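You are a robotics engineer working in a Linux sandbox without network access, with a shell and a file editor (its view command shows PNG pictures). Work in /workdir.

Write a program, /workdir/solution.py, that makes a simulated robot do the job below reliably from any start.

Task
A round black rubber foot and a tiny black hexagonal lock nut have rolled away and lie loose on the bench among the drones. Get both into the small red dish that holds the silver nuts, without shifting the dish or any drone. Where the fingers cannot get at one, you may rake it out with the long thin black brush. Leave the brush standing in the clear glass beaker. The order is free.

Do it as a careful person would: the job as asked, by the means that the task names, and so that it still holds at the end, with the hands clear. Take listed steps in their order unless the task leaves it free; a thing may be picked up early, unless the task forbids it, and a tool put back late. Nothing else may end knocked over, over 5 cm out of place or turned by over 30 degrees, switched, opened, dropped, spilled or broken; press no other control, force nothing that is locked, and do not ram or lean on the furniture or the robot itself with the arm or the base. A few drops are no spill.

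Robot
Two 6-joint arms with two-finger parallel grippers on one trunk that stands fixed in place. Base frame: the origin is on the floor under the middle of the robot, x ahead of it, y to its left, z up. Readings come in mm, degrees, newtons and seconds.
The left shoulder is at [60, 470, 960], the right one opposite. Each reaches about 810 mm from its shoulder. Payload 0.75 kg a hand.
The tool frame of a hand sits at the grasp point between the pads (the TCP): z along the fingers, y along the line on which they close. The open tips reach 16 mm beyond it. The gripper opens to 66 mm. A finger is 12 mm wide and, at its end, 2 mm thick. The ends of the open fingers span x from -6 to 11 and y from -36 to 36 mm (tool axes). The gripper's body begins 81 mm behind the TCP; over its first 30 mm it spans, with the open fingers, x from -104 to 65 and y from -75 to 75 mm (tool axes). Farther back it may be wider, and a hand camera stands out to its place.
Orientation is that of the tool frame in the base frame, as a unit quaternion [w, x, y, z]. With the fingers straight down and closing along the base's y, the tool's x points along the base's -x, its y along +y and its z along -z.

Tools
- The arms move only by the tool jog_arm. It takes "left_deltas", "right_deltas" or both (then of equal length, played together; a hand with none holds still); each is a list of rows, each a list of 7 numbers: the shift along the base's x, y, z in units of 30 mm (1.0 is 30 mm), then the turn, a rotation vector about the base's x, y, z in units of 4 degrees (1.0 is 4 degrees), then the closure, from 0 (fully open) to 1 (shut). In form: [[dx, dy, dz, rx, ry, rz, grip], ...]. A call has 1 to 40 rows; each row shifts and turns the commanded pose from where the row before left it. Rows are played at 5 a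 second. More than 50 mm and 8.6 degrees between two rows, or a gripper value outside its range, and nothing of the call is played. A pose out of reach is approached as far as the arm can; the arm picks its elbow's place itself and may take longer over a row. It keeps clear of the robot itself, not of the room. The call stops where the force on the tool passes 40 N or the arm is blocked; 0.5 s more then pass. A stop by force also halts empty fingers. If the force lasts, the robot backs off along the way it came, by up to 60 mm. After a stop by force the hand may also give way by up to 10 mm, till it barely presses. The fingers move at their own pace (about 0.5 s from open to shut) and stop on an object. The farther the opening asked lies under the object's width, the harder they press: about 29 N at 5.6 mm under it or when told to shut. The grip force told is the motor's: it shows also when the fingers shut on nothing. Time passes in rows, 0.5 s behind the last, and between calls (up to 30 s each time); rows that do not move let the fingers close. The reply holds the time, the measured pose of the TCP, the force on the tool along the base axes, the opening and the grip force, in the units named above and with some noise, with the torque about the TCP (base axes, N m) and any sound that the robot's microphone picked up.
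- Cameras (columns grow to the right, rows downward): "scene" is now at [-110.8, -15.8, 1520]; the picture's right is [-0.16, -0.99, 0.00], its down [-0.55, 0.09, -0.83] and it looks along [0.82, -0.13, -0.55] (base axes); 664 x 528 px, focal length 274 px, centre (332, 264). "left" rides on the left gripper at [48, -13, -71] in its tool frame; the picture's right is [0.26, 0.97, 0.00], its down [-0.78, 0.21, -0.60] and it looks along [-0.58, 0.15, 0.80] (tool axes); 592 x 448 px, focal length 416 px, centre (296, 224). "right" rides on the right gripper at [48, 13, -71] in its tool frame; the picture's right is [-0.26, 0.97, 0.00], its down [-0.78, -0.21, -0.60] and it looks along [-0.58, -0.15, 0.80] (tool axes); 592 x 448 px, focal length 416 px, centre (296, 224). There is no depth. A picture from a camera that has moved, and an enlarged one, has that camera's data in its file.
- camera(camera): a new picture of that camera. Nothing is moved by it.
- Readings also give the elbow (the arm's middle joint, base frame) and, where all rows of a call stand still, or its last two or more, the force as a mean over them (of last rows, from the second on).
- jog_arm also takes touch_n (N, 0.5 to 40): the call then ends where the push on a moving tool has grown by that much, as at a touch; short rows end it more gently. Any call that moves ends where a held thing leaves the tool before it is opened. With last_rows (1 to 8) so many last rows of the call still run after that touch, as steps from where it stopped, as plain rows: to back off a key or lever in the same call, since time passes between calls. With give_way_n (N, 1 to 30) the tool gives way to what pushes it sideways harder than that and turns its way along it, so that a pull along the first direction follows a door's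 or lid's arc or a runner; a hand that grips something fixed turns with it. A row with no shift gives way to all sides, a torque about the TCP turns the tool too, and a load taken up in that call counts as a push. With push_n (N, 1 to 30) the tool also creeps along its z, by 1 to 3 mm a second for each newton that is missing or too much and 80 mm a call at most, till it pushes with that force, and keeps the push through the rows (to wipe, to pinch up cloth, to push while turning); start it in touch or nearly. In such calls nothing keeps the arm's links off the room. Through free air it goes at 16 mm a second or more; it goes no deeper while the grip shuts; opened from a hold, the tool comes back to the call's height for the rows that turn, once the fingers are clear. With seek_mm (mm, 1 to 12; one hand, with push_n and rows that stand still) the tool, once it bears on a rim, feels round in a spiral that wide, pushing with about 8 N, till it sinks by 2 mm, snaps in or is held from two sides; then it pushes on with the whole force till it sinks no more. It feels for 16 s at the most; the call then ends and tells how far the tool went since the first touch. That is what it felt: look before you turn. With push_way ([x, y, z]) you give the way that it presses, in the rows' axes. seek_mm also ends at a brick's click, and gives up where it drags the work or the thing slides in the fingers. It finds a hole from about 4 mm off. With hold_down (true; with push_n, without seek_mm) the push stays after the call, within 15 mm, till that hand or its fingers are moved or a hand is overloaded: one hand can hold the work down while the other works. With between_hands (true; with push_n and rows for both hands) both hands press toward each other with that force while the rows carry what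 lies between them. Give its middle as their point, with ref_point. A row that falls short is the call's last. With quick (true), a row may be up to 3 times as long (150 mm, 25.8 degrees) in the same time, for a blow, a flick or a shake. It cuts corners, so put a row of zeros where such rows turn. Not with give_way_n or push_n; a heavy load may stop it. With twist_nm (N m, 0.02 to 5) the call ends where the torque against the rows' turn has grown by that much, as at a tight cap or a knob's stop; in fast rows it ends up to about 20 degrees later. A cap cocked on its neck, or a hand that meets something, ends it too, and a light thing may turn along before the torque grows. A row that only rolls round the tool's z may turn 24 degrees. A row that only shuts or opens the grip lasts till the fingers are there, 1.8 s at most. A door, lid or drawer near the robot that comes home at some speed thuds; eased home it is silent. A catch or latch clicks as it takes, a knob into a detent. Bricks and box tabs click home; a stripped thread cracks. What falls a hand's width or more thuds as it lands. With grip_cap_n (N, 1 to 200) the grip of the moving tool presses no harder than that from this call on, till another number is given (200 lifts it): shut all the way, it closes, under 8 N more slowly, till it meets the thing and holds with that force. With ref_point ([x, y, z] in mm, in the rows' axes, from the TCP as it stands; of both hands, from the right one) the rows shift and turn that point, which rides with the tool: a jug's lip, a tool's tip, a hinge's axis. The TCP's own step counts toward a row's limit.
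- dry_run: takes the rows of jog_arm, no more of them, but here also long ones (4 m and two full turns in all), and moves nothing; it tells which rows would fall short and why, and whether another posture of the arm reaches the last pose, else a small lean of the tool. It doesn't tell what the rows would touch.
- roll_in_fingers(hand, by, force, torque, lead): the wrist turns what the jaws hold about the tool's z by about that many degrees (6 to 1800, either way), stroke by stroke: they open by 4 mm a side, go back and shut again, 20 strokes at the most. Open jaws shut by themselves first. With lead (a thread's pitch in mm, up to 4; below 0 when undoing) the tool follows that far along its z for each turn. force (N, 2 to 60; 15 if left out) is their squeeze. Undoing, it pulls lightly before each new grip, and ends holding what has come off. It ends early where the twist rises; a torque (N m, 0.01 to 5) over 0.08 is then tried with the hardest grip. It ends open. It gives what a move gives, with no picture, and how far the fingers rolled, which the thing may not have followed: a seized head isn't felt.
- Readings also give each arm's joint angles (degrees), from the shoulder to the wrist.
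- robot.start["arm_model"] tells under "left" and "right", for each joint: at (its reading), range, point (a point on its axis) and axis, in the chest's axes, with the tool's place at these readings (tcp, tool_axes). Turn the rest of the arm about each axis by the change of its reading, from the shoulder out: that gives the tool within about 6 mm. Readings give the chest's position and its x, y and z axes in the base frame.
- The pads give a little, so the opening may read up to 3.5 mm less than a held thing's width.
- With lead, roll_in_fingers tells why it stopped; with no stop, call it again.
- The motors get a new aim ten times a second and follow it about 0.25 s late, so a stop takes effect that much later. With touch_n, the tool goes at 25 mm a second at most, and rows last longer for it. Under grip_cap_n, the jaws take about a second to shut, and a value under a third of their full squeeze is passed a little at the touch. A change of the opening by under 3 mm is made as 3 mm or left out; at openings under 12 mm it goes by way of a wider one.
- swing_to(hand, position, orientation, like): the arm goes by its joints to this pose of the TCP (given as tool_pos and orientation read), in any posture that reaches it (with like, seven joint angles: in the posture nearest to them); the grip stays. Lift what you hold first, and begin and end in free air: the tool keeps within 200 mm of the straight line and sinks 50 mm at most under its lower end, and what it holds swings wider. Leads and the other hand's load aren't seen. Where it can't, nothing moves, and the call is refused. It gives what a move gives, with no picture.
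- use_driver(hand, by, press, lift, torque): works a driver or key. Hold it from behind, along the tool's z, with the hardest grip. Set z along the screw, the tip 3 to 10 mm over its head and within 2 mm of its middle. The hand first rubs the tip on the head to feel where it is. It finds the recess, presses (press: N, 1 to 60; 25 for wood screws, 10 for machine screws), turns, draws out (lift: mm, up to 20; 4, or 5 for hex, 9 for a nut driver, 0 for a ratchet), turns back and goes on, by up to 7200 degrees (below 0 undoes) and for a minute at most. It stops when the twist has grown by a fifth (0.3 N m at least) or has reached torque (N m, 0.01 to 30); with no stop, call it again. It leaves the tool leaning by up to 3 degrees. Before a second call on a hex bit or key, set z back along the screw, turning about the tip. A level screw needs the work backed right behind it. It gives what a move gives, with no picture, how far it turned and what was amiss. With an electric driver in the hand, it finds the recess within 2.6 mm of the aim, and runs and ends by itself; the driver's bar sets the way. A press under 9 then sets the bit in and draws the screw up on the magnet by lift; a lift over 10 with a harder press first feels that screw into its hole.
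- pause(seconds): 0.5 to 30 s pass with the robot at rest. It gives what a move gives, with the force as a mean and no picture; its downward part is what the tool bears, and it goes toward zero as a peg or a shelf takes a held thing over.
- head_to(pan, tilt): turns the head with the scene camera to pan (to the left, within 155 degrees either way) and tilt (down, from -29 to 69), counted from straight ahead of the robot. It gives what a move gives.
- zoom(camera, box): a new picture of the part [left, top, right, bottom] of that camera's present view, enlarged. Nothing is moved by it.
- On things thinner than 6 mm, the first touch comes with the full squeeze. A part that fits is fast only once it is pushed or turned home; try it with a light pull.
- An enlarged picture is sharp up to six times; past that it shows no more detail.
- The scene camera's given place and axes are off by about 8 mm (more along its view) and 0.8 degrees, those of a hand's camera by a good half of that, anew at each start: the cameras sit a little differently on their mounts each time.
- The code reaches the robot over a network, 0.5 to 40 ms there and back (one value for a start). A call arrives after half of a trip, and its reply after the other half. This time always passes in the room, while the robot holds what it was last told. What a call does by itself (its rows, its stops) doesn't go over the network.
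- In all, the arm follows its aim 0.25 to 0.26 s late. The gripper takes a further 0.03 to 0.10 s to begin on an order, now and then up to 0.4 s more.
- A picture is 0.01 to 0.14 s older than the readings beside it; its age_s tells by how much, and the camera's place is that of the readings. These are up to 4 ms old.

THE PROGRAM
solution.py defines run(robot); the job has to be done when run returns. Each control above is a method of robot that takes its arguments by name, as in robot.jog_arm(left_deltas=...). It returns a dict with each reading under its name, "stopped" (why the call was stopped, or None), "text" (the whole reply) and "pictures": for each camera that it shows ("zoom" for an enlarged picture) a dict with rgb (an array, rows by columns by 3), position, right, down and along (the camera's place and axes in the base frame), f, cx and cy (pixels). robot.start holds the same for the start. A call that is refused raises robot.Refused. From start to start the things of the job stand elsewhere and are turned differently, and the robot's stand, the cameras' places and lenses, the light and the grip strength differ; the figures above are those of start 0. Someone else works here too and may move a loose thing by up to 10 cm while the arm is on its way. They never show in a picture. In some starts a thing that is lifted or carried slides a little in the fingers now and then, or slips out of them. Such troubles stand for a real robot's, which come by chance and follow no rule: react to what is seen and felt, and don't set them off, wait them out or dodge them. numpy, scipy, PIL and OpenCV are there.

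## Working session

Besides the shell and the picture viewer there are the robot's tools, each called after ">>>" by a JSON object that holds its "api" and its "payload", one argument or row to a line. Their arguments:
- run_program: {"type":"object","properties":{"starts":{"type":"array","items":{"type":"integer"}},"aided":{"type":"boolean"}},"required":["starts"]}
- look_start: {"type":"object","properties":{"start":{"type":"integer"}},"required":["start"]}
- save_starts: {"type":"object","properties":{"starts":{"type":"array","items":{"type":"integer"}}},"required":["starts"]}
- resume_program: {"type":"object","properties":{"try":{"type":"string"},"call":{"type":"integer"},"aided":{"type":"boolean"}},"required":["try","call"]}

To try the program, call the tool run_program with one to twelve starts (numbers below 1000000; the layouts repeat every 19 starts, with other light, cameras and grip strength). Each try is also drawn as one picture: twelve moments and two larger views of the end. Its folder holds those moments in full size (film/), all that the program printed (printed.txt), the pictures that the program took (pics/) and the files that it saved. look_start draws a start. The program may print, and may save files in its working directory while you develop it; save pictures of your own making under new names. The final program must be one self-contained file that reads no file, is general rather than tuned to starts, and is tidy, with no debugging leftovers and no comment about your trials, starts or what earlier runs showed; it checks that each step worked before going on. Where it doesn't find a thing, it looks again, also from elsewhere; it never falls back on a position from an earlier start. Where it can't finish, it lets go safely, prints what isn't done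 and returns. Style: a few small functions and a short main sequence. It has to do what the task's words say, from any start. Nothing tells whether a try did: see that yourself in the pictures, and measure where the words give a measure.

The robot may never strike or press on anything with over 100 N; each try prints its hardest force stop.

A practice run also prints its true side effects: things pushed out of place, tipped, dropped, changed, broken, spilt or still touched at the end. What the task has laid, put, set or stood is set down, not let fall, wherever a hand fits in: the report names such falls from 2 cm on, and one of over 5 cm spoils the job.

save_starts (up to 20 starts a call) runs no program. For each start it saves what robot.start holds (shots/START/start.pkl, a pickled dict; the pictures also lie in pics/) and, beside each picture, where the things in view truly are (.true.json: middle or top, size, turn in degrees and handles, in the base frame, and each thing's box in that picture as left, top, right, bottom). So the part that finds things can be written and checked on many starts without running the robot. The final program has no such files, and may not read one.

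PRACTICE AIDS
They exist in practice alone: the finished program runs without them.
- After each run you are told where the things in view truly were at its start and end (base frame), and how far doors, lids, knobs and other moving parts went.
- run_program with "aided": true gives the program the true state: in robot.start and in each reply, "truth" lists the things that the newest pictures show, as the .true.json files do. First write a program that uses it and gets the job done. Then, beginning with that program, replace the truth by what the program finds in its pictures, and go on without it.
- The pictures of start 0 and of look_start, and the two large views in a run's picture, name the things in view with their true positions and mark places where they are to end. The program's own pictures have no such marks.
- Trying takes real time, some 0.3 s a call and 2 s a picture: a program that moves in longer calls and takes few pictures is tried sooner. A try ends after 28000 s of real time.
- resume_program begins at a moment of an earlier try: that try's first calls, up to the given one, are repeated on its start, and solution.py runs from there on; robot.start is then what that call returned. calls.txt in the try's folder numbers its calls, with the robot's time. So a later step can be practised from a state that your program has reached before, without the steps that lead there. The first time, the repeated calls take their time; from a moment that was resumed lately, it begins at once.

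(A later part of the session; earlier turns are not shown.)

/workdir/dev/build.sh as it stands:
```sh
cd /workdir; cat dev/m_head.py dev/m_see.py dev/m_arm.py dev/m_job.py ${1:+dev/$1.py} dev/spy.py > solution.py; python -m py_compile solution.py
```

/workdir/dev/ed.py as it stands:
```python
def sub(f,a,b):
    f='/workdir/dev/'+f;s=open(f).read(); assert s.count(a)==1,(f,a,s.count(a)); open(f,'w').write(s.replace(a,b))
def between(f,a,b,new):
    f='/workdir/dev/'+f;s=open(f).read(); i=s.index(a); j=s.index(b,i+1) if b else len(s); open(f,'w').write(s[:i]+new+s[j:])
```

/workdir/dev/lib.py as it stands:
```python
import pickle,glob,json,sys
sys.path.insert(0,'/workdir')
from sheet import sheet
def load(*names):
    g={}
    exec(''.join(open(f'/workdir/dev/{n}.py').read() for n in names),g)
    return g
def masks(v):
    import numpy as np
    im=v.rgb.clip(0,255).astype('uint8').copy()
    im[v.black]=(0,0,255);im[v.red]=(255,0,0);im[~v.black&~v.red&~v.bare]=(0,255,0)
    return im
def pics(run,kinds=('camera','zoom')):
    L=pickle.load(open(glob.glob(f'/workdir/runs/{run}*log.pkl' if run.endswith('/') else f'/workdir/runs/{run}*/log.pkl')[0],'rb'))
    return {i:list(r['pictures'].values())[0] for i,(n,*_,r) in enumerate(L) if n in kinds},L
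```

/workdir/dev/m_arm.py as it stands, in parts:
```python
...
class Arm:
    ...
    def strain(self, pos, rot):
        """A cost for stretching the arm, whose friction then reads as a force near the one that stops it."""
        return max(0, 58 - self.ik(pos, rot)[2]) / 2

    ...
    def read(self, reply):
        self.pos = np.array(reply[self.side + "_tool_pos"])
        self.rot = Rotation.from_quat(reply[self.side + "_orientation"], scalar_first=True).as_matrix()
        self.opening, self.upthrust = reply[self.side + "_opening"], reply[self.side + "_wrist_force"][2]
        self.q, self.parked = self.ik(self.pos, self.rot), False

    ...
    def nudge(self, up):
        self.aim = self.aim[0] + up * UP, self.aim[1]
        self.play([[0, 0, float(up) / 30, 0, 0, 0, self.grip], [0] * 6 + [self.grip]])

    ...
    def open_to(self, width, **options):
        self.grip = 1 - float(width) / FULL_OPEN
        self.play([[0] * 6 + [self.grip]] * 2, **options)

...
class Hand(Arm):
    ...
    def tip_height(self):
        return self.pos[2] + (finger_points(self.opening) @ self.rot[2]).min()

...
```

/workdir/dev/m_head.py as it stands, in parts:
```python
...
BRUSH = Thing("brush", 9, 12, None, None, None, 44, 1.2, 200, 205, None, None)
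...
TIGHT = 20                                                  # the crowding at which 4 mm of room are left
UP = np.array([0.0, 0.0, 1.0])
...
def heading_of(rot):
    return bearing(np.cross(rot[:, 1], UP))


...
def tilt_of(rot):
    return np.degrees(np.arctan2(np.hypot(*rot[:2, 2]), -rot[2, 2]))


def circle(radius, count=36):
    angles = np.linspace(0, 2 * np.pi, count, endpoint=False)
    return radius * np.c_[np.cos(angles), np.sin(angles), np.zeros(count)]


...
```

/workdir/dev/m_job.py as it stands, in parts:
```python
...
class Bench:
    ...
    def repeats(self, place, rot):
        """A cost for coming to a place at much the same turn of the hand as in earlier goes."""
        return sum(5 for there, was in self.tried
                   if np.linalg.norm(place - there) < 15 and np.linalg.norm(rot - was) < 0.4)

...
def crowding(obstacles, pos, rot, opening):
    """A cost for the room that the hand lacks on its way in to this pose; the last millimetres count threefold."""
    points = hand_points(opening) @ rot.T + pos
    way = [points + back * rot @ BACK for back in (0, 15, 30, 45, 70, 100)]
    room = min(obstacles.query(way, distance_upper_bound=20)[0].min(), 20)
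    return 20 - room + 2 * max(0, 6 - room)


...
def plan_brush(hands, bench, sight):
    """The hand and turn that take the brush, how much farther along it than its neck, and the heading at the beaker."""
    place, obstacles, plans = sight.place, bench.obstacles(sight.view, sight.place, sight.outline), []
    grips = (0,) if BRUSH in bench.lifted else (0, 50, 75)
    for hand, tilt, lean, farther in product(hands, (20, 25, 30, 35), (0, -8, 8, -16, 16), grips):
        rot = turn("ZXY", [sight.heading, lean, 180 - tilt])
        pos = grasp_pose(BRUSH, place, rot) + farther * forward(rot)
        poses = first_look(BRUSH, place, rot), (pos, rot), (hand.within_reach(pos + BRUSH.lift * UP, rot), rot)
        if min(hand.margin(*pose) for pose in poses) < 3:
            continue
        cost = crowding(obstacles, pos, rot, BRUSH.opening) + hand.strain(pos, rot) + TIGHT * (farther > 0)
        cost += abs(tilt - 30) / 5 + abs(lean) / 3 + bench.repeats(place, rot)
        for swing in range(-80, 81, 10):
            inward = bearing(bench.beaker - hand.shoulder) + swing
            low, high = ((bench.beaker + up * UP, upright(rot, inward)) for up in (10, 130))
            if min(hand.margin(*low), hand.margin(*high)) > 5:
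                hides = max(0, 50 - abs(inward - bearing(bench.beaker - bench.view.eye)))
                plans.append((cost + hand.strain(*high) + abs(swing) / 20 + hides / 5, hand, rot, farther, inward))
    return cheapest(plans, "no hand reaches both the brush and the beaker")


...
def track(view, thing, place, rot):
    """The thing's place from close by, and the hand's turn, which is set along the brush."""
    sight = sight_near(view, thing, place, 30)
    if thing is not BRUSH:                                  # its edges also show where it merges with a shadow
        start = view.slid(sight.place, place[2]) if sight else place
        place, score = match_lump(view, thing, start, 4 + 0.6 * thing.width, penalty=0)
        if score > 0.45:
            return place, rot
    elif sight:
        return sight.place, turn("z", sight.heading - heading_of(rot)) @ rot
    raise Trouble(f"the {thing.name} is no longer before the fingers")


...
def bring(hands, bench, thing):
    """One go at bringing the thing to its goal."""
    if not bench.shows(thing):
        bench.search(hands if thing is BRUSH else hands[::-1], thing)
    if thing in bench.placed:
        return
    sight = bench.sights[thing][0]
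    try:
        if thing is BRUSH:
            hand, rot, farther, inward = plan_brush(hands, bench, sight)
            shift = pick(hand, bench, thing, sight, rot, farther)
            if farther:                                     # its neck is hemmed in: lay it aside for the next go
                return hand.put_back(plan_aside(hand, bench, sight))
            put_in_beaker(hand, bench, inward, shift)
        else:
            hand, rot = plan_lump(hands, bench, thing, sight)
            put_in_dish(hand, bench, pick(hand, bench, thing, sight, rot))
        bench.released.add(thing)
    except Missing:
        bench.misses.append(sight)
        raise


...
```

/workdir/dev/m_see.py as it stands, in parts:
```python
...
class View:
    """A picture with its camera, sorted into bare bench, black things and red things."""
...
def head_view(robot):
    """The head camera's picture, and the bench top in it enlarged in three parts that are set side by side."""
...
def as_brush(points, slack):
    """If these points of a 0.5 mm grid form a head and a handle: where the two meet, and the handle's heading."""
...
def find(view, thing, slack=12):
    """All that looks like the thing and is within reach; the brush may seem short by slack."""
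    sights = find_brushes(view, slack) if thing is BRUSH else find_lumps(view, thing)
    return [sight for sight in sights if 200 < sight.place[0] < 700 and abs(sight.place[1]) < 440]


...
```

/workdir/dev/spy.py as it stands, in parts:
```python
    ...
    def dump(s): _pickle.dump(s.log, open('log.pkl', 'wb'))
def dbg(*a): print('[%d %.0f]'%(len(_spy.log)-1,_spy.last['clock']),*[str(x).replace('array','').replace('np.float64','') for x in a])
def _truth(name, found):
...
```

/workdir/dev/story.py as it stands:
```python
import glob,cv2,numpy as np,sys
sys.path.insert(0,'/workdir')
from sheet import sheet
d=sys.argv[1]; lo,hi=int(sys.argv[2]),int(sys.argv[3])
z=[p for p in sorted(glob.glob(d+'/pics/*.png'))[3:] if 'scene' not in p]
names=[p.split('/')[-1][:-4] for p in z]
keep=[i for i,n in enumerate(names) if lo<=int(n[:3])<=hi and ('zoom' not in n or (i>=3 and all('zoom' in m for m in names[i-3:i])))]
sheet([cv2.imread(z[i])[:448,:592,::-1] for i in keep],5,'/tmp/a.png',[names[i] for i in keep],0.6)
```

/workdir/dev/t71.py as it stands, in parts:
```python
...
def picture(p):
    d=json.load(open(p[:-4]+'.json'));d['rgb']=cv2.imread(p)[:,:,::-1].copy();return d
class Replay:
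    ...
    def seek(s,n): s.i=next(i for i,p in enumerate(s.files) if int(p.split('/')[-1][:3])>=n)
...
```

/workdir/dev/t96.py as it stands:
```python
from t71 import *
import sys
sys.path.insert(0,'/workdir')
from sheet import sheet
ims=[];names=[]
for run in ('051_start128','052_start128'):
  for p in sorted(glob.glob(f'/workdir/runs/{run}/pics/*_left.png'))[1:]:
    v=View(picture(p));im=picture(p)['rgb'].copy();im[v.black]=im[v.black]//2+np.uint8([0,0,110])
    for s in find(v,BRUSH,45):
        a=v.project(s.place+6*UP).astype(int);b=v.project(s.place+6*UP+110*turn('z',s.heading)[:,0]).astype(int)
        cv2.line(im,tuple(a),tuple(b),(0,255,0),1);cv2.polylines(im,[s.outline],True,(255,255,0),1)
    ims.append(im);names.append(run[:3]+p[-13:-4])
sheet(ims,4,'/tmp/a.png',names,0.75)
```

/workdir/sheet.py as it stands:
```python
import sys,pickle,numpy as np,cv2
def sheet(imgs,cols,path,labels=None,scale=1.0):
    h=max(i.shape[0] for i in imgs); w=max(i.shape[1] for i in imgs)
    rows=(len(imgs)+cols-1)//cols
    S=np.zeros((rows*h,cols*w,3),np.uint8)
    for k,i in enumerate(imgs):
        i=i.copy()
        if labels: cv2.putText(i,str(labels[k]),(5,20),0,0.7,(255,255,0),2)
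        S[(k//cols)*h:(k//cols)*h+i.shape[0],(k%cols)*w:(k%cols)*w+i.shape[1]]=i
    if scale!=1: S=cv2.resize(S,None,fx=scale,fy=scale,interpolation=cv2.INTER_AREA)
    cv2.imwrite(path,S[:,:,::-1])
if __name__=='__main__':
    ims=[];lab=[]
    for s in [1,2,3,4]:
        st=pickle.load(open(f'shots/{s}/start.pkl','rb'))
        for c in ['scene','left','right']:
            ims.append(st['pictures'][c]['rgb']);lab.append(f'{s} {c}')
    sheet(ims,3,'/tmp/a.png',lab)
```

View /tmp/a.png

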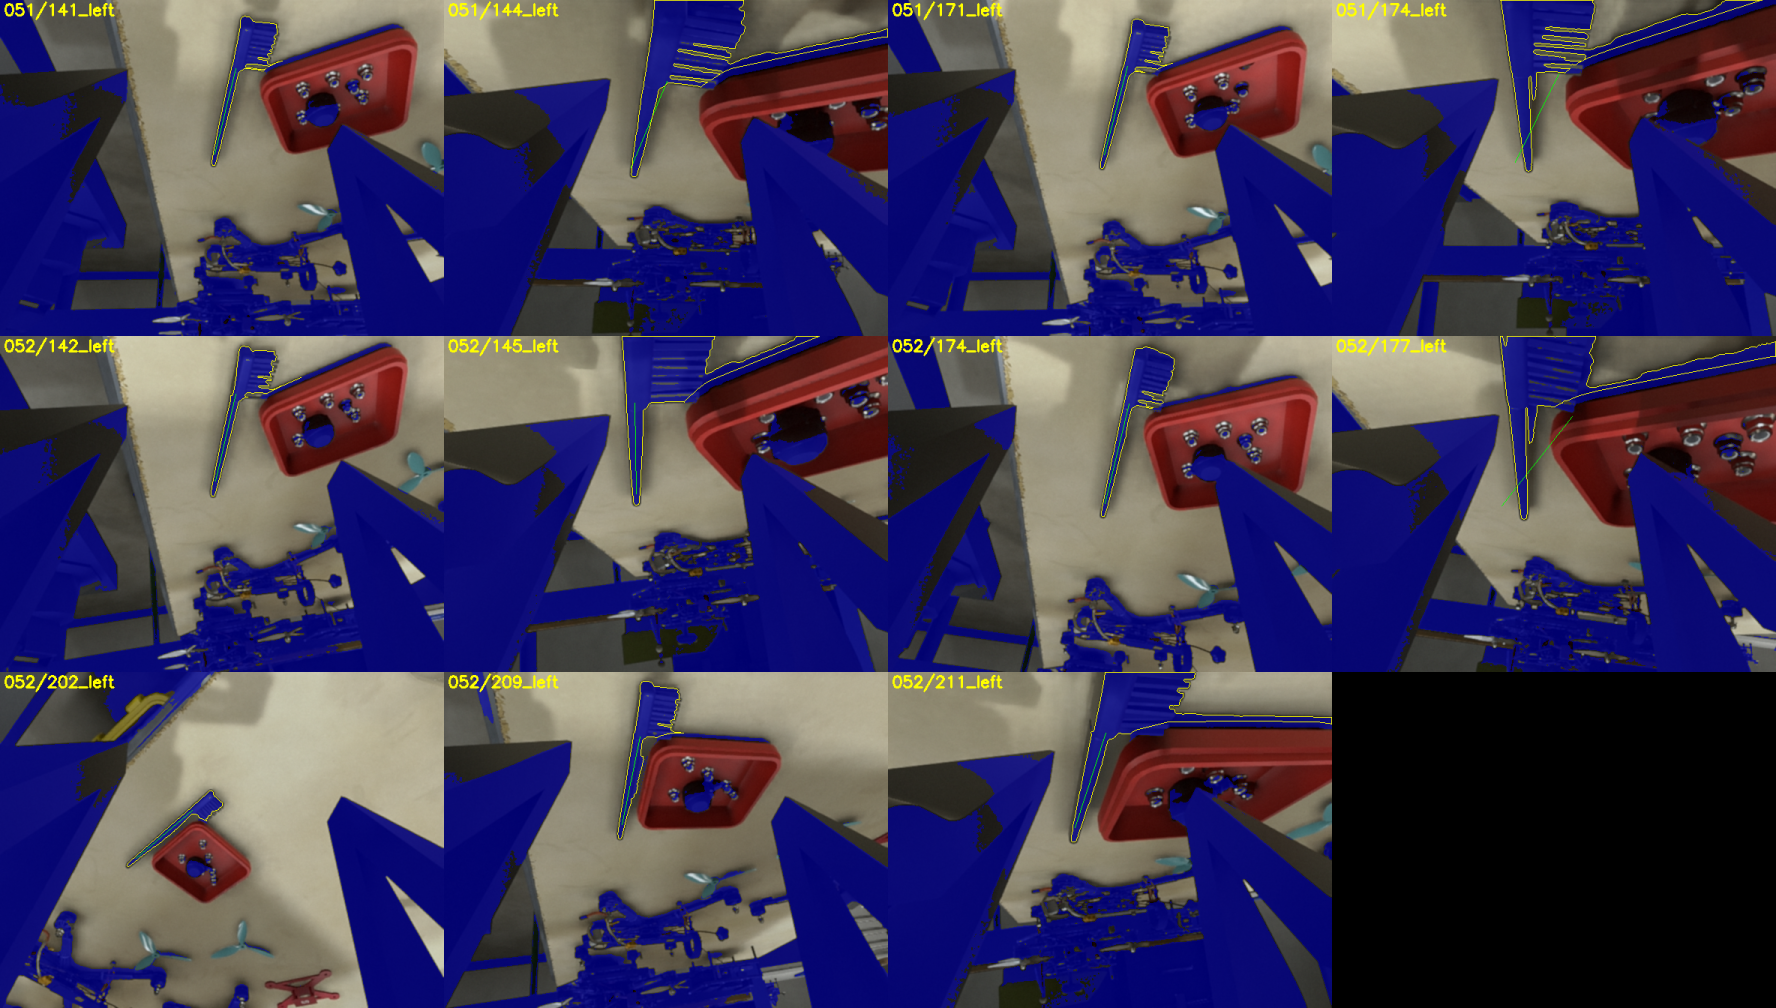

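```bash
cd /workdir/dev; python - <<'EOF'
from ed import *
between('m_see.py','def as_brush(','    if 4 < np.median','''def as_brush(points, slack):
    """If these points of a 0.5 mm grid form a head and a handle: where the two meet, and the handle's heading."""
    handle = points
    for reach in 20, 14, 10, 10:
        if len(handle) < 1000:
            return None
        middle, axis = handle.mean(axis=0), np.linalg.eigh(np.cov(handle.T))[1][:, 2]
        along, across = (points - middle) @ axis, (points - middle) @ np.cross(axis, UP)
        slices = ((along - along.min()) / 2).astype(int)
        widths = np.bincount(slices) / 8
        wide = widths > np.median(widths) + 7
        handle = points[~wide[slices] & (widths[slices] > 0.7 * np.median(widths)) & (abs(across) < reach)]
''')
EOF
python t96.py; cat > t97.py <<'EOF'
from t71 import *
import sys
O={};exec(open('m_head.py').read()+open('/tmp/m_see_old.py').read(),O)
n=same=0
runs=sorted(glob.glob('/workdir/runs/04[0-2569]_start*')+glob.glob('/workdir/runs/03[56]_start*'))[int(sys.argv[1])::2]
for d in runs:
    views=[]
    for p in sorted(glob.glob(d+'/pics/*_left.png'))[1:][-4:]: views.append((p[-12:-4],View(picture(p)),45))
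    r=Replay(d.split('/')[-1])
    for k in [int(p.split('/')[-1][:3]) for p in r.files[3:] if 'scene' in p][-2:]:
        r.seek(k);views.append((k,head_view(r)[1],12))
    for name,v,slack in views:
        a=O['find'](v,O['BRUSH'],slack);b=find(v,BRUSH,slack);n+=1
        if len(a)==len(b) and all(np.linalg.norm(x.place-y.place)<1.5 and abs(x.heading-y.heading)<1 for x,y in zip(a,b)): same+=len(a)
        else: print(d.split('/')[-1],name,[(x.place[:2],round(x.heading,1)) for x in a],'->',[(x.place[:2],round(x.heading,1)) for x in b],flush=True)
print(n,same)
EOF
(timeout 550 python t97.py 0 > /tmp/o0.txt 2>&1 &) ; timeout 550 python t97.py 1 > /tmp/o1.txt 2>&1; sleep 8; cat /tmp/o0.txt /tmp/o1.txt | sed 's/array//g;s/np.float64//g'
```

```text
035_start62 111_left [(([385.9, 192.1]), (-90.5))] -> [(([383.4, 192.1]), (-88.7))]
035_start71 117_left [(([343.7,  98.5]), (-88.4))] -> [(([342. ,  96.4]), (-87.2))]
035_start71 134_left [(([387.4,  61.8]), (-101.2))] -> [(([384.9,  60.2]), (-99.6))]
035_start73 224_left [(([345.5, 190.5]), (-87.2))] -> [(([343.7, 188.4]), (-86.2))]
035_start73 262 [(([485.3, 166.3]), (-14.8))] -> [(([487.1, 165.5]), (-14.4))]
035_start75 132_left [(([290.6, 243.2]), (-93.8))] -> [(([288.3, 243.2]), (-91.9))]
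035_start77 136_left [(([397.3,  97.3]), (-87.7))] -> [(([394.5,  97. ]), (-85.9))]
036_start70 366_left [(([591.4, 367.5]), (156.9))] -> [(([591.6, 369.2]), (158.6))]
036_start79 133_left [(([341.1, 219.7]), (-93.7))] -> [(([338.1, 217.8]), (-91.2))]
036_start81 131_left [(([389.1, 203.5]), (-89.9))] -> [(([387. , 203.4]), (-88.3))]
036_start83 124_left [(([391.8,  86.3]), (-92.8))] -> [(([390. ,  86.3]), (-91.5))]
036_start85 118_left [(([389.9, 145.4]), (-88.8))] -> [(([387.6, 145.3]), (-87.5))]
036_start87 134_left [(([445.4,  98.7]), (-89.2)), (([394.7, 100.5]), (-89.3))] -> [(([445.4,  98.7]), (-89.2)), (([397.3,  99. ]), (-92.2))]
036_start87 137_left [(([443.6,  98. ]), (-90.2))] -> [(([442.2,  98. ]), (-89.1))]
040_start91 109 [(([351.5, 153.9]), (-90.0))] -> [(([351.4, 151.9]), (-90.0))]
040_start93 209_left [(([342.1, 146.3]), (-94.3))] -> [(([340.9, 146.3]), (-93.1))]
041_start95 128 [(([394.4, 157.3]), (-91.4))] -> [(([393.9, 155.3]), (-91.1))]
041_start97 138_left [(([333.4,  95.6]), (-87.8))] -> [(([331.7,  95.5]), (-86.6))]
042_start53 130_left [(([343.5, 147.7]), (-90.3))] -> [(([342.1, 147.7]), (-89.1))]
042_start94 148_left [(([270.8, 185.1]), (-94.0))] -> [(([268.5, 185.2]), (-92.1))]
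045_start100 119_left [(([392.9, 202.1]), (-89.3))] -> [(([391.1, 202. ]), (-87.9))]
045_start100 122_left [(([392.9, 198.5]), (-89.6))] -> [(([391.3, 196.4]), (-88.4))]
045_start102 133_left [(([396.4,  90.3]), (-92.5))] -> [(([394. ,  90.3]), (-90.9))]
045_start106 119_left [(([442.2, 102.2]), (-91.6))] -> [(([440.3, 102.2]), (-90.0))]
046_start110 125_left [(([343.6, 154.5]), (-90.4))] -> [(([341.6, 154.4]), (-88.8))]
046_start112 142_left [(([339.1, 145.3]), (-93.3))] -> [(([337.7, 145.3]), (-92.2))]
046_start114 180_left [(([382.4, 146.1]), (-89.7))] -> [(([379.7, 144. ]), (-87.8))]
046_start114 182_left [(([385.8, 144.2]), (-88.3))] -> [(([383.9, 144.1]), (-87.1))]
046_start116 156_left [(([342. ,  97.2]), (-88.9))] -> [(([338.8,  95.1]), (-86.6))]
046_start118 124_left [(([335.8,  98.9]), (-97.5))] -> [(([333.4,  99.2]), (-95.3))]
049_start124 148_left [(([385.7, 160.4]), (-98.4))] -> [(([384.1, 160.5]), (-96.7))]
049_start126 123_left [(([339.9,  86. ]), (-91.9)), (([281. ,  86.6]), (-91.7))] -> [(([339.9,  86. ]), (-91.9)), (([282.7,  84.6]), (-93.5))]
049_start126 126_left [(([336.2,  85.3]), (-93.4))] -> [(([334.4,  85.3]), (-92.0))]
049_start128 132_left [(([414.2,  -1. ]), (-109.9))] -> [(([389.8,   2.1]), (-91.0))]
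049_start130 132_left [(([343.3, 175.4]), (-87.2))] -> [(([341.5, 175.2]), (-86.2))]
049_start132 136_left [(([296. , 244.5]), (-93.6))] -> [(([293.8, 244.6]), (-92.0))]
198 102
035_start68 120_left [(([435.5, 110.3]), (-91.8))] -> [(([432.6, 110.2]), (-89.6))]
035_start70 226_left [(([589.3, 366.3]), (157.0))] -> [(([589.4, 367.6]), (158.5))]
035_start74 121_left [(([343.7, 141.4]), (-93.6))] -> [(([341.8, 141.5]), (-92.2))]
035_start78 119_left [(([346.3,  89.5]), (-88.7))] -> [(([344.6,  89.4]), (-87.5))]
036_start73 122_left [(([345.1, 188.7]), (-87.1))] -> [(([343.5, 188.5]), (-86.2))]
036_start80 118_left [(([348.8, 100. ]), (-96.0))] -> [(([347.2,  98.2]), (-94.7))]
036_start86 117_left [(([397.9, 158.9]), (-96.6))] -> [(([395.6, 159.2]), (-94.5))]
036_start86 120_left [(([387.8, 153.8]), (-96.2))] -> [(([386.7, 153.9]), (-95.1))]
036_start88 118_left [(([338. ,  92.3]), (-93.1))] -> [(([336.4,  90.4]), (-92.0))]
040_start90 120_left [(([341. ,  91.8]), (-88.7))] -> [(([339.3,  91.7]), (-87.5))]
040_start92 118_left [(([343.1, 188.8]), (-87.5))] -> [(([340.4, 188.6]), (-86.1))]
040_start92 108 [(([333.6, 200. ]), (-90.0))] -> [(([333.6, 198. ]), (-90.0))]
040_start94 141_left [(([289.9, 246.9]), (-93.6))] -> [(([288. , 247.1]), (-92.1))]
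041_start93 127_left [(([342.1, 146.6]), (-94.4))] -> [(([341.1, 146.6]), (-93.4))]
041_start98 126_left [(([340.4, 211.8]), (-93.9))] -> [(([337.3, 211.9]), (-91.3))]
042_start54 116_left [(([ 222.5, -368.1]), (84.8)), (([342.7, 177.9]), (-87.8))] -> [(([ 222.5, -368.1]), (-95.2)), (([340.5, 177.7]), (-86.7))]
042_start92 138_left [(([342.3, 187. ]), (-86.9))] -> [(([340.7, 186.9]), (-86.1))]
045_start101 143_left [(([347.2, 135.2]), (-88.7))] -> [(([346.3, 133.1]), (-88.1))]
045_start109 119_left [(([341.1,  88.1]), (-88.9))] -> [(([339.6,  88. ]), (-87.8))]
046_start113 131_left [(([292.6, 240.6]), (-94.1))] -> [(([290.3, 240.7]), (-92.3))]
046_start115 134_left [(([391.3,  90.1]), (-87.7))] -> [(([388.6,  87.9]), (-86.0))]
046_start117 133_left [(([342.8, 215.5]), (-92.4))] -> [(([340.9, 215.5]), (-90.8))]
046_start121 133_left [(([394. ,  93.7]), (-91.4))] -> [(([392.5,  93.7]), (-90.3))]
049_start129 163_left [(([343.1, 151.3]), (-91.8))] -> [(([341.8, 151.3]), (-90.5))]
049_start131 204_left [(([337.7, 148.6]), (-95.1))] -> [(([335.3, 146.7]), (-93.1))]
049_start133 126_left [(([381.3, 146.9]), (-88.7))] -> [(([379.4, 146.9]), (-87.5))]
049_start133 143_left [(([456.6, 197.5]), (-97.9))] -> [(([453.6, 197.9]), (-96.3))]
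202 109
```

View /tmp/a.png

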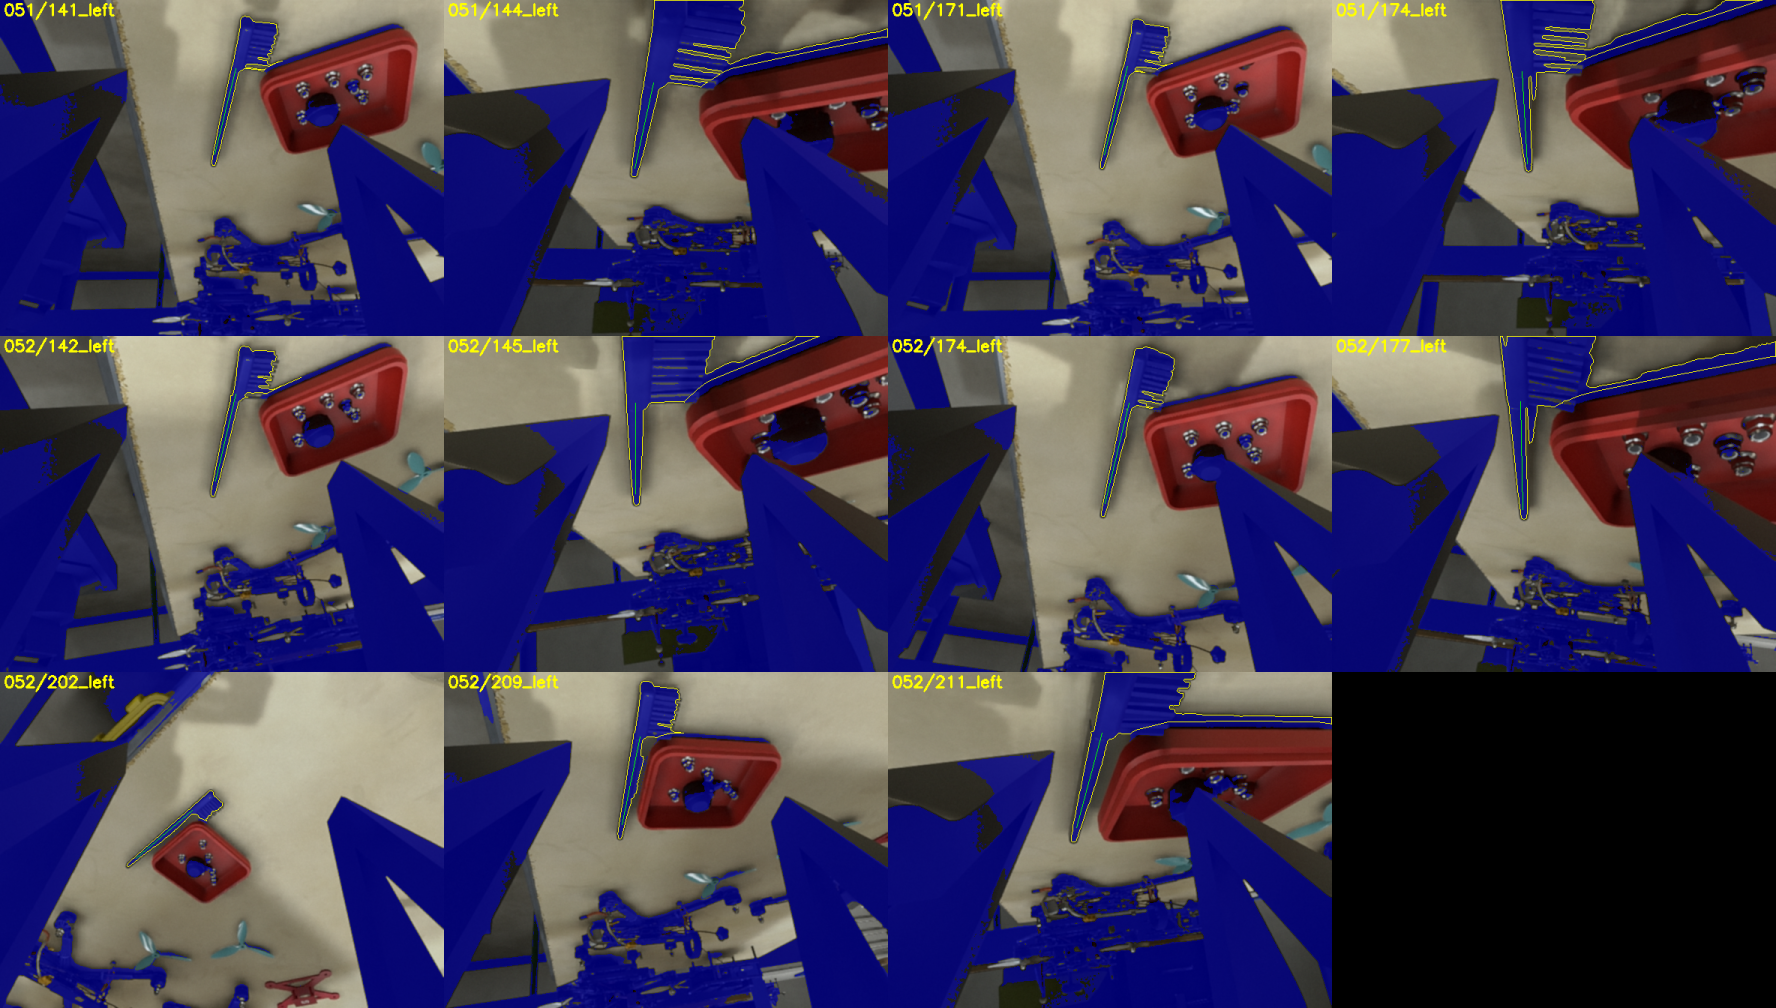

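```bash
cd /workdir/dev; python - <<'EOF'
from ed import *
sub('m_arm.py','''        if thing is not BRUSH:
            self.open_to(0, grip_cap_n=6) ''','''        if thing is BRUSH:
            height = self.tip_height()
            self.open_to(thing.width + 10)
            self.nudge(height - self.tip_height())          # the lower tip of a leaning hand rises as it closes
        else:
            self.open_to(0, grip_cap_n=6) ''')
sub('m_job.py','''        cost = crowding(obstacles, pos, rot, BRUSH.opening) + hand.strain(pos, rot) + TIGHT * (farther > 0)
        cost += abs(tilt - 30) / 5 + abs(lean) / 3 + bench.repeats(place, rot)
''','''        cost = crowding(obstacles, pos, rot, BRUSH.opening)
        cost += 20 * (cost > TIGHT + 3) + 20 * (farther > 0) + hand.strain(pos, rot)
        cost += abs(tilt - 30) / 5 + abs(lean) / 3 + bench.repeats(place, rot)
''')
EOF
cd ..; sh dev/build.sh only
```

```text
(no output)
```

>>> {"api": "resume_program", "payload": {
  "try": "049_start128",
  "call": 105,
  "aided": true
}}

```text
start 128: the program ran to its end; ended at 331 s after 165 calls; force stops 1, the hardest at 40 N; side effects: none; picture: runs/053_start128/film.png
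truly, at the start (base frame, mm): rubber foot middle [375.0, -159.0, 911.0], turned -148.0 degrees; nut dish middle [462.0, -17.0, 911.0], turned 26.0 degrees; lock nut middle [360.0, -313.0, 904.0], turned -70.0 degrees; flux brush middle [347.0, 52.0, 906.0], turned -90.0 degrees; lab beaker middle [419.0, 290.0, 947.0], turned 156.0 degrees; propeller nut middle [391.0, -275.0, 938.0], turned -90.0 degrees; long-range drone motor middle [391.0, -275.0, 920.0], turned to 0.0 degrees (shut 0.0, open 360.0); spare nut middle [435.0, -13.0, 906.0], turned 42.0 degrees; spare nut middle [455.0, -1.0, 906.0], turned 75.0 degrees; propeller middle [532.0, -241.0, 904.0], turned 157.0 degrees; long-range drone middle [485.0, -405.0, 945.0], turned -94.0 degrees; calibration key middle [605.0, 563.0, 945.0], slid to -0.0 (shut 0.0, open 2.0); propeller nut middle [590.0, -286.0, 938.0], turned -90.0 degrees; screw-on propeller middle [323.0, -525.0, 1000.0], turned -90.0 degrees; long-range drone motor middle [590.0, -286.0, 920.0], turned to 0.0 degrees (shut 0.0, open 360.0); cargo drone motor middle [329.0, -536.0, 987.0], turned to -0.0 degrees (shut 0.0, open 360.0)
truly, at the end (base frame, mm): rubber foot middle [453.0, -26.0, 913.0], turned -144.0 degrees; nut dish middle [462.0, -17.0, 911.0], turned 26.0 degrees; lock nut middle [474.0, -8.0, 906.0], turned 46.0 degrees; flux brush middle [410.0, 266.0, 977.0], turned 130.0 degrees; lab beaker middle [406.0, 282.0, 947.0], turned 149.0 degrees; cargo drone tracking ball middle [362.0, -609.0, 1109.0], turned 178.0 degrees; cargo drone tracking ball middle [361.0, -593.0, 1076.0], turned 178.0 degrees; screw-on propeller middle [323.0, -525.0, 1000.0], turned -90.0 degrees; cargo drone motor middle [329.0, -536.0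, 987.0], turned to -0.0 degrees (shut 0.0, open 360.0); propeller nut middle [362.0, -518.0, 938.0], turned -90.0 degrees; long-range drone motor middle [362.0, -518.0, 920.0], turned to 0.0 degrees (shut 0.0, open 360.0); propeller nut middle [391.0, -275.0, 938.0], turned -90.0 degrees; long-range drone motor middle [391.0, -275.0, 920.0], turned to 0.0 degrees (shut 0.0, open 360.0); long-range drone middle [485.0, -405.0, 945.0], turned -94.0 degrees; screw-on propeller middle [535.0, -532.0, 1000.0], turned -90.0 degrees; cargo drone motor middle [541.0, -543.0, 987.0], turned to -0.0 degrees (shut 0.0, open 360.0)
truly, parts that move: long-range drone motor turns from 0 (shut) to 360 (open) degrees: 0 at the start, 0 to 0 on the way, 0 at the end; calibration key slides from 0 (shut) to 2 (open) mm: -0 at the start, -0 to -0 on the way, -0 at the end; long-range drone motor turns from 0 (shut) to 360 (open) degrees: 0 at the start, 0 to 0 on the way, 0 at the end; cargo drone motor turns from 0 (shut) to 360 (open) degrees: -0 at the start, -0 to -0 on the way, -0 at the end; cargo drone motor turns from 0 (shut) to 360 (open) degrees: -0 at the start, -0 to -0 on the way, -0 at the end; long-range drone motor turns from 0 (shut) to 360 (open) degrees: 0 at the start, 0 to 0 on the way, 0 at the end; cargo drone motor turns from 0 (shut) to 360 (open) degrees: -0 at the start, -0 to -0 on the way, -0 at the end; long-range drone motor turns from 0 (shut) to 360 (open) degrees: 0 at the start, 0 to 0 on the way, 0 at the end
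```

```bash
cd /workdir; cut -c1-260 runs/053_start128/dev.txt
```

```text
[12 134] contents r(-9,-5) l(11,3) s(1,17) s(-21,15) s(24,14) s(-27,-17) s(21,-12)
[12 134] bench scene beaker [408. 285. 995.] dish (([450.9, -18.2]), 299) sights [[], [], [[371.0, 9.0]]] placed []
[12 134] plan brush 26.3 left tilt 38 swing -39 elbow 94 farther 75 inward -28
[15 141] mount [ 44.  -15.3 -69.7]
[15 141] locate brush [15.3 -9.6  0. ] ('true', [385.0, -38.0, 906.0], 90, ([ 1.4, 37.3, -6. ]))
[15 141] track [0. 0. 0.] 4.3
[17 144] mount [ 44.4 -14.8 -69.4]
[17 144] track [-5.6 -2.5  0. ] -0.2
[26 155] touch 905.0 [-0.8, 4.1, 4.6] 
[29 159] centred 905.0 [ 0.4  0.3 -0.4]
[32 162] grasped brush 5.7 32.8
[33 165] lifted brush 5.7 base [25.8 -0.  12.6] shift [  6.4 -75.8   5. ]
[33 165] aside [-30.3  17.5   0. ] 0.0
[45 179] touch 912.3 [-5.5, 9.3, 1.7] ('brush-beaker', ([ -55., -312.,  -37.]), [898.0, 921.0], 'tilt', 106, 'beaker', [419.0, 290.0, 947.0], 0)
[45 179] letting go brush 5.7 ('brush-beaker', ([ -55., -312.,  -37.]), [898.0, 921.0], 'tilt', 106, 'beaker', [419.0, 290.0, 947.0], 0)
[54 188] contents r(-10,-5) l(12,4) s(1,17) s(-21,15) s(25,13) s(-27,-17) s(22,-12)
[54 188] bench scene beaker [408. 285. 995.] dish (([450.8, -18.2]), 299) sights [[], [], [[354.0, 25.0]]] placed ['l', 'r']
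[54 188] plan brush 8.2 left tilt 31 swing -41 elbow 92 farther 0 inward -38
[57 194] mount [ 44.4 -15.3 -69.4]
[57 194] locate brush [15.5 -4.8  0. ] ('true', [366.0, -22.0, 906.0], 90, ([ 3.6, 42. , -6. ]))
[57 194] track [0. 0. 0.] 3.5
[59 197] mount [ 44.  -15.3 -69.7]
[59 197] track [-6.8 -5.2  0. ] 0.0
[68 207] touch 903.0 [-3.6, 6.5, 2.0] 
[73 212] centred 903.0 [ 0.6  1.  -0.1]
[76 215] grasped brush 5.9 32.8
[77 219] lifted brush 5.9 base [24.6 -0.  12. ] shift [ 8.2 -6.6  3. ]
Trouble: stopped in row 15 (left hand): the held thing left the tool; the commanded pose is now the measured one
[78 223] letting go brush 0.0 ('brush-beaker', ([ 100., -125.,  -41.]), [898.0, 914.0], 'tilt', 90, 'beaker', [419.0, 290.0, 947.0], 0)
[87 229] contents r(-9,-5) l(10,5) s(-21,15) s(1,17) s(25,13) s(-27,-17) s(21,-12)
[87 229] bench scene beaker [408. 285. 995.] dish (([450.8, -18.1]), 299) sights [[], [], [[516.0, 207.0]]] placed ['l', 'r']
[87 229] plan brush 28.1 left tilt 34 swing -79 elbow 85 farther 0 inward -28
[90 236] mount [ 44.  -15.3 -69.7]
[90 236] locate brush [15.2  4.   0. ] ('true', [519.0, 165.0, 906.0], 90, ([11.9, 46.3, -6. ]))
[90 236] track [0. 0. 0.] 4.2
[92 239] mount [ 44.  -15.3 -69.7]
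[92 239] track [-5.9 -3.   0. ] -0.3
Trouble: stopped in row 7 (left hand): the force on the tool passed its limit at 40 N (the readings are from after the stop); the commanded pose is now the measured one
[105 254] contents r(-10,-5) l(10,5) s(-21,15) s(1,17) s(25,13) s(-27,-17) s(22,-12)
[105 254] bench scene beaker [399. 277. 995.] dish (([450.8, -18.1]), 299) sights [[], [], [[516.0, 207.0]]] placed ['l', 'r']
[105 254] plan brush 55.4 left tilt 34 swing -79 elbow 85 farther 0 inward -30
[108 260] mount [ 44.  -15.3 -69.7]
[108 260] locate brush [15.2  4.3  0. ] ('true', [519.0, 165.0, 906.0], 90, ([12. , 46.6, -6. ]))
[108 260] track [0. 0. 0.] 4.1
[110 263] mount [ 44.  -15.3 -69.7]
[110 263] track [-5.9 -2.4  0. ] -0.2
[121 275] touch 900.4 [-2.5, 1.8, 7.4] 
[131 285] centred 900.4 [ 0.4 -0.4 -0.5]
[134 289] grasped brush 5.9 32.2
[135 292] lifted brush 5.9 base [24.6 -0.  11.1] shift [9.3 2.4 0.4]
[138 301] end [ 405.   272.5 1025.2] expected [ 399.3  277.2 1021.5] ('brush-beaker', ([ -3., -11., 160.]), [1024.0, 1189.0], 'tilt', 88, 'beaker', [406.0, 282.0, 947.0], 0)
[140 302] end [ 394.4  277.  1023.8] expected [ 394.3  277.  1023.6] ('brush-beaker', ([-14.,  -6., 158.]), [1023.0, 1188.0], 'tilt', 88, 'beaker', [406.0, 282.0, 947.0], 0)
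[154 317] touch 1001.5 [-1.5, 2.4, 2.5] ('brush-beaker', ([-7., -7., 39.]), [903.0, 1068.0], 'tilt', 89, 'beaker', [406.0, 282.0, 947.0], 0)
[155 319] letting go brush 5.9 ('brush-beaker', ([  8., -17.,  39.]), [904.0, 1069.0], 'tilt', 92, 'beaker', [406.0, 282.0, 947.0], 0)
[157 323] released ('brush-beaker', ([  4., -16.,  30.]), [902.0, 1052.0], 'tilt', 87, 'beaker', [406.0, 282.0, 947.0], 0)
[165 330] contents r(-10,-5) l(13,4) s(-21,15) s(1,17) s(24,14) s(-27,-17) s(22,-12)
[165 330] bench scene beaker [395. 277. 995.] dish (([450.8, -18.1]), 299) sights [[], [], []] placed ['b', 'l', 'r']
All done.
```

```bash
cd /workdir; grep -h "grasped brush" runs/03[4-6]*/dev.txt runs/04[0-2]*/dev.txt runs/050*/dev.txt | awk '{print $5}' | sort -n | uniq -c | tr '\n' ';'; echo; grep -B1 "left the tool" runs/03*/dev.txt runs/04*/dev.txt | grep -A1 "lifted brush\|end " | cut -c1-200; python - <<'EOF'
import pickle,numpy as np
L=pickle.load(open('/workdir/runs/053_start128/log.pkl','rb'))
for i in list(range(73,79))+list(range(92,99)):
    n,kw,r=L[i]
    print(i,n,len(kw.get('left_deltas',[])),r.get('clock'),r.get('left_tool_pos'),r.get('left_opening'),r.get('left_wrist_force'),r.get('left_elbow'),r.get('stopped'))
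EOF
python dev/story.py runs/053_start128 130 270
```

```text
      1 5.6;      1 5.7;      4 5.8;      8 5.9;      1 6.0;      3 6.1;
runs/034_start59/dev.txt-[131 155] lifted brush 5.9 base [24.3 -0.  10.7] shift [-2.5 -5.8  3.2]
runs/034_start59/dev.txt:Trouble: stopped in row 13 (left hand): the held thing left the tool; the commanded pose is now the measured one
73 jog_arm 2 212.2 [358.3, 2.8, 924.9] 43.9 [9.3, -12.7, -1.2] [171.1, 325.8, 1206.0] None
74 jog_arm 2 213.3 [358.8, 3.3, 924.9] 18.9 [6.2, -9.3, -2.6] [171.1, 325.8, 1206.0] None
75 jog_arm 2 214.2 [358.7, 3.1, 925.0] 18.9 [8.2, -11.3, -1.0] [171.1, 325.8, 1206.0] None
76 jog_arm 2 215.3 [359.1, 3.2, 925.7] 5.9 [8.1, -10.1, 0.1] [169.9, 327.1, 1207.2] None
77 jog_arm 15 218.8 [361.7, 4.6, 1131.6] 5.9 [-14.0, 19.9, -13.9] [168.0, 331.1, 1210.1] None
78 jog_arm 31 222.8 [407.8, 131.3, 1164.2] 0.0 [3.9, -2.4, 4.5] [115.0, 431.9, 1259.1] stopped in row 15 (left hand): the held thing left the tool; the commanded pose is now the measured one
92 camera 0 None None None None None None
93 jog_arm 6 241.3 [521.6, 197.3, 952.6] 43.9 [-9.8, 7.7, 7.5] [228.9, 407.2, 1207.2] None
94 jog_arm 3 242.4 [520.9, 196.5, 952.3] 43.9 [-1.1, 4.6, 12.3] [228.9, 407.2, 1207.2] None
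95 jog_arm 3 243.5 [520.7, 195.5, 952.1] 43.9 [11.3, 1.1, 20.0] [228.9, 407.2, 1207.2] None
96 jog_arm 2 244.4 [520.4, 194.5, 951.9] 43.9 [5.0, 3.0, 19.7] [228.9, 405.9, 1207.0] None
97 jog_arm 7 246.4 [520.8, 192.7, 952.7] 43.9 [-10.5, 3.7, -1.8] [228.9, 405.9, 1207.0] stopped in row 7 (left hand): the force on the tool passed its limit at 40 N (the readings are from after the stop); the commanded pose is now the measured one
98 jog_arm 6 248.2 [516.7, 203.9, 1060.0] 43.9 [-0.5, -1.0, -8.0] [212.1, 416.1, 1219.8] None
```

View /workdir/runs/053_start128/film.png

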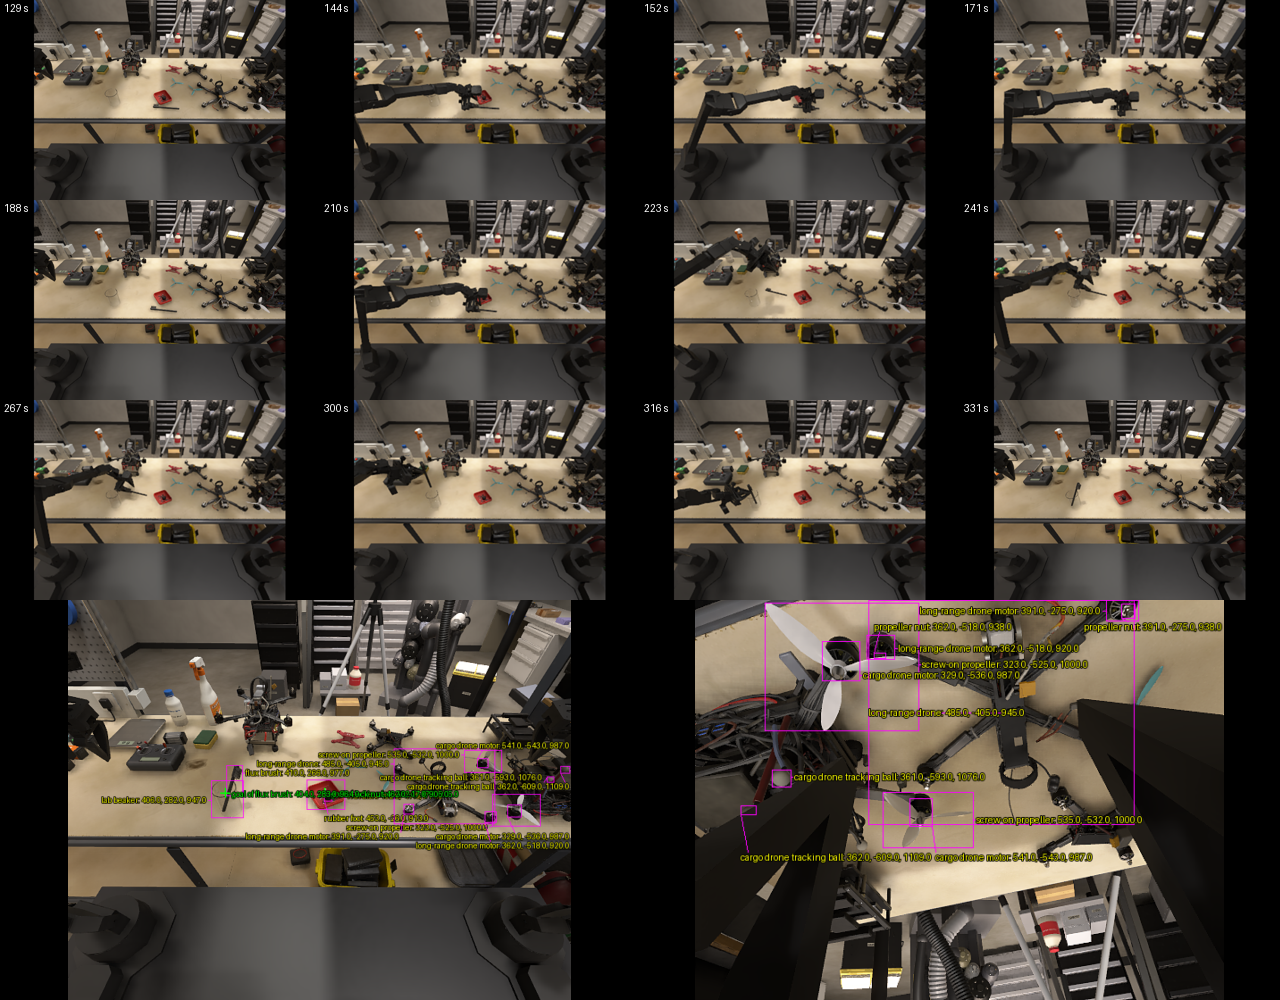

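```bash
cd /workdir/dev; cat > t98.py <<'EOF'
from t71 import *
L=pickle.load(open('/workdir/runs/053_start128/log.pkl','rb'))
def pose(i):
    r=L[i][2];return np.array(r['left_tool_pos']),Rotation.from_quat(r['left_orientation'],scalar_first=True).as_matrix()
for i,bk in ((93,[419,290]),(96,[412,286]),(131,[406,282])):
    pos,rot=pose(i);print(i,pos,round(heading_of(rot)),round(tilt_of(rot)),'lean',round(np.degrees(np.arcsin(rot[2,1]))))
    rim=(circle(37,12)+[bk[0]+6,bk[1]+2,995]-pos)@rot;print(rim[np.argsort(np.linalg.norm(rim,axis=1))][:7].round().tolist())
for i in range(110,132):
    n,kw,r=L[i];print(i,r.get('left_tool_pos'),r.get('left_wrist_force'))
import os
print(os.listdir('/workdir/runs/053_start128/film'))
EOF
python t98.py; python - <<'EOF'
import cv2,glob,numpy as np
f=sorted(glob.glob('/workdir/runs/053_start128/film/*'))
ims=[cv2.imread(f[i]) for i in (7,8)]
print(ims[0].shape)
cv2.imwrite('/tmp/a.png',np.hstack([cv2.resize(i[130:300,130:350],None,fx=4,fy=4,interpolation=cv2.INTER_CUBIC) for i in ims]))
EOF
```

```text
93 [521.6 197.3 952.6] -104 34 lean 17
[[17.0, -66.0, -85.0], [2.0, -75.0, -79.0], [34.0, -65.0, -94.0], [-9.0, -91.0, -78.0], [47.0, -74.0, -105.0], [-11.0, -109.0, -83.0], [53.0, -90.0, -114.0]]
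96 [520.4 194.5 951.9] -104 35 lean 17
[[14.0, -70.0, -85.0], [-1.0, -80.0, -79.0], [31.0, -70.0, -95.0], [-12.0, -96.0, -79.0], [44.0, -79.0, -106.0], [-14.0, -114.0, -84.0], [50.0, -95.0, -115.0]]
131 [517.8 195.4 925.4] -106 34 lean 16
[[-5.0, -67.0, -103.0], [-20.0, -76.0, -97.0], [12.0, -67.0, -113.0], [-31.0, -92.0, -97.0], [25.0, -76.0, -124.0], [-34.0, -110.0, -101.0], [31.0, -92.0, -132.0]]
110 None None
111 [517.1, 194.7, 943.4] [-14.5, 6.3, 0.7]
112 [516.1, 193.3, 936.1] [4.3, -1.1, 7.5]
113 [516.3, 193.6, 931.8] [2.6, -1.2, 6.8]
114 [516.2, 193.6, 931.5] [2.7, -1.2, 6.3]
115 [516.2, 193.6, 929.2] [3.0, -1.1, 6.6]
116 [516.5, 193.9, 926.5] [3.3, -1.0, 5.9]
117 [516.4, 193.7, 924.1] [1.7, 0.2, 5.9]
118 [516.5, 193.7, 923.6] [5.0, -1.9, 9.5]
119 [516.8, 193.9, 923.7] [5.5, 0.8, 12.5]
120 [516.9, 194.0, 923.7] [5.5, 1.3, 12.8]
121 [516.8, 194.0, 923.7] [-2.5, 1.8, 7.4]
122 [516.0, 194.1, 927.7] [0.8, -0.4, -9.8]
123 [516.7, 195.2, 932.6] [-1.0, -1.0, -9.8]
124 [517.5, 195.0, 931.2] [16.8, -7.0, 0.6]
125 [518.0, 194.9, 929.8] [14.3, -6.7, 1.3]
126 [517.8, 194.8, 927.9] [11.4, -5.1, 1.9]
127 [517.7, 194.7, 934.4] [3.7, -3.1, -7.6]
128 [516.6, 195.1, 934.4] [20.3, -7.0, -3.7]
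129 [518.6, 194.8, 931.8] [1.3, 0.3, 5.3]
130 [518.4, 195.1, 926.8] [3.0, -0.7, 6.0]
131 [517.8, 195.4, 925.4] [2.8, -0.5, 6.9]
['03_171s.png', '07_241s.png', '08_267s.png', '00_129s.png', '10_316s.png', '09_300s.png', '06_223s.png', '02_152s.png', '04_188s.png', '01_144s.png', '11_331s.png', '05_210s.png']
(400, 640, 3)
```

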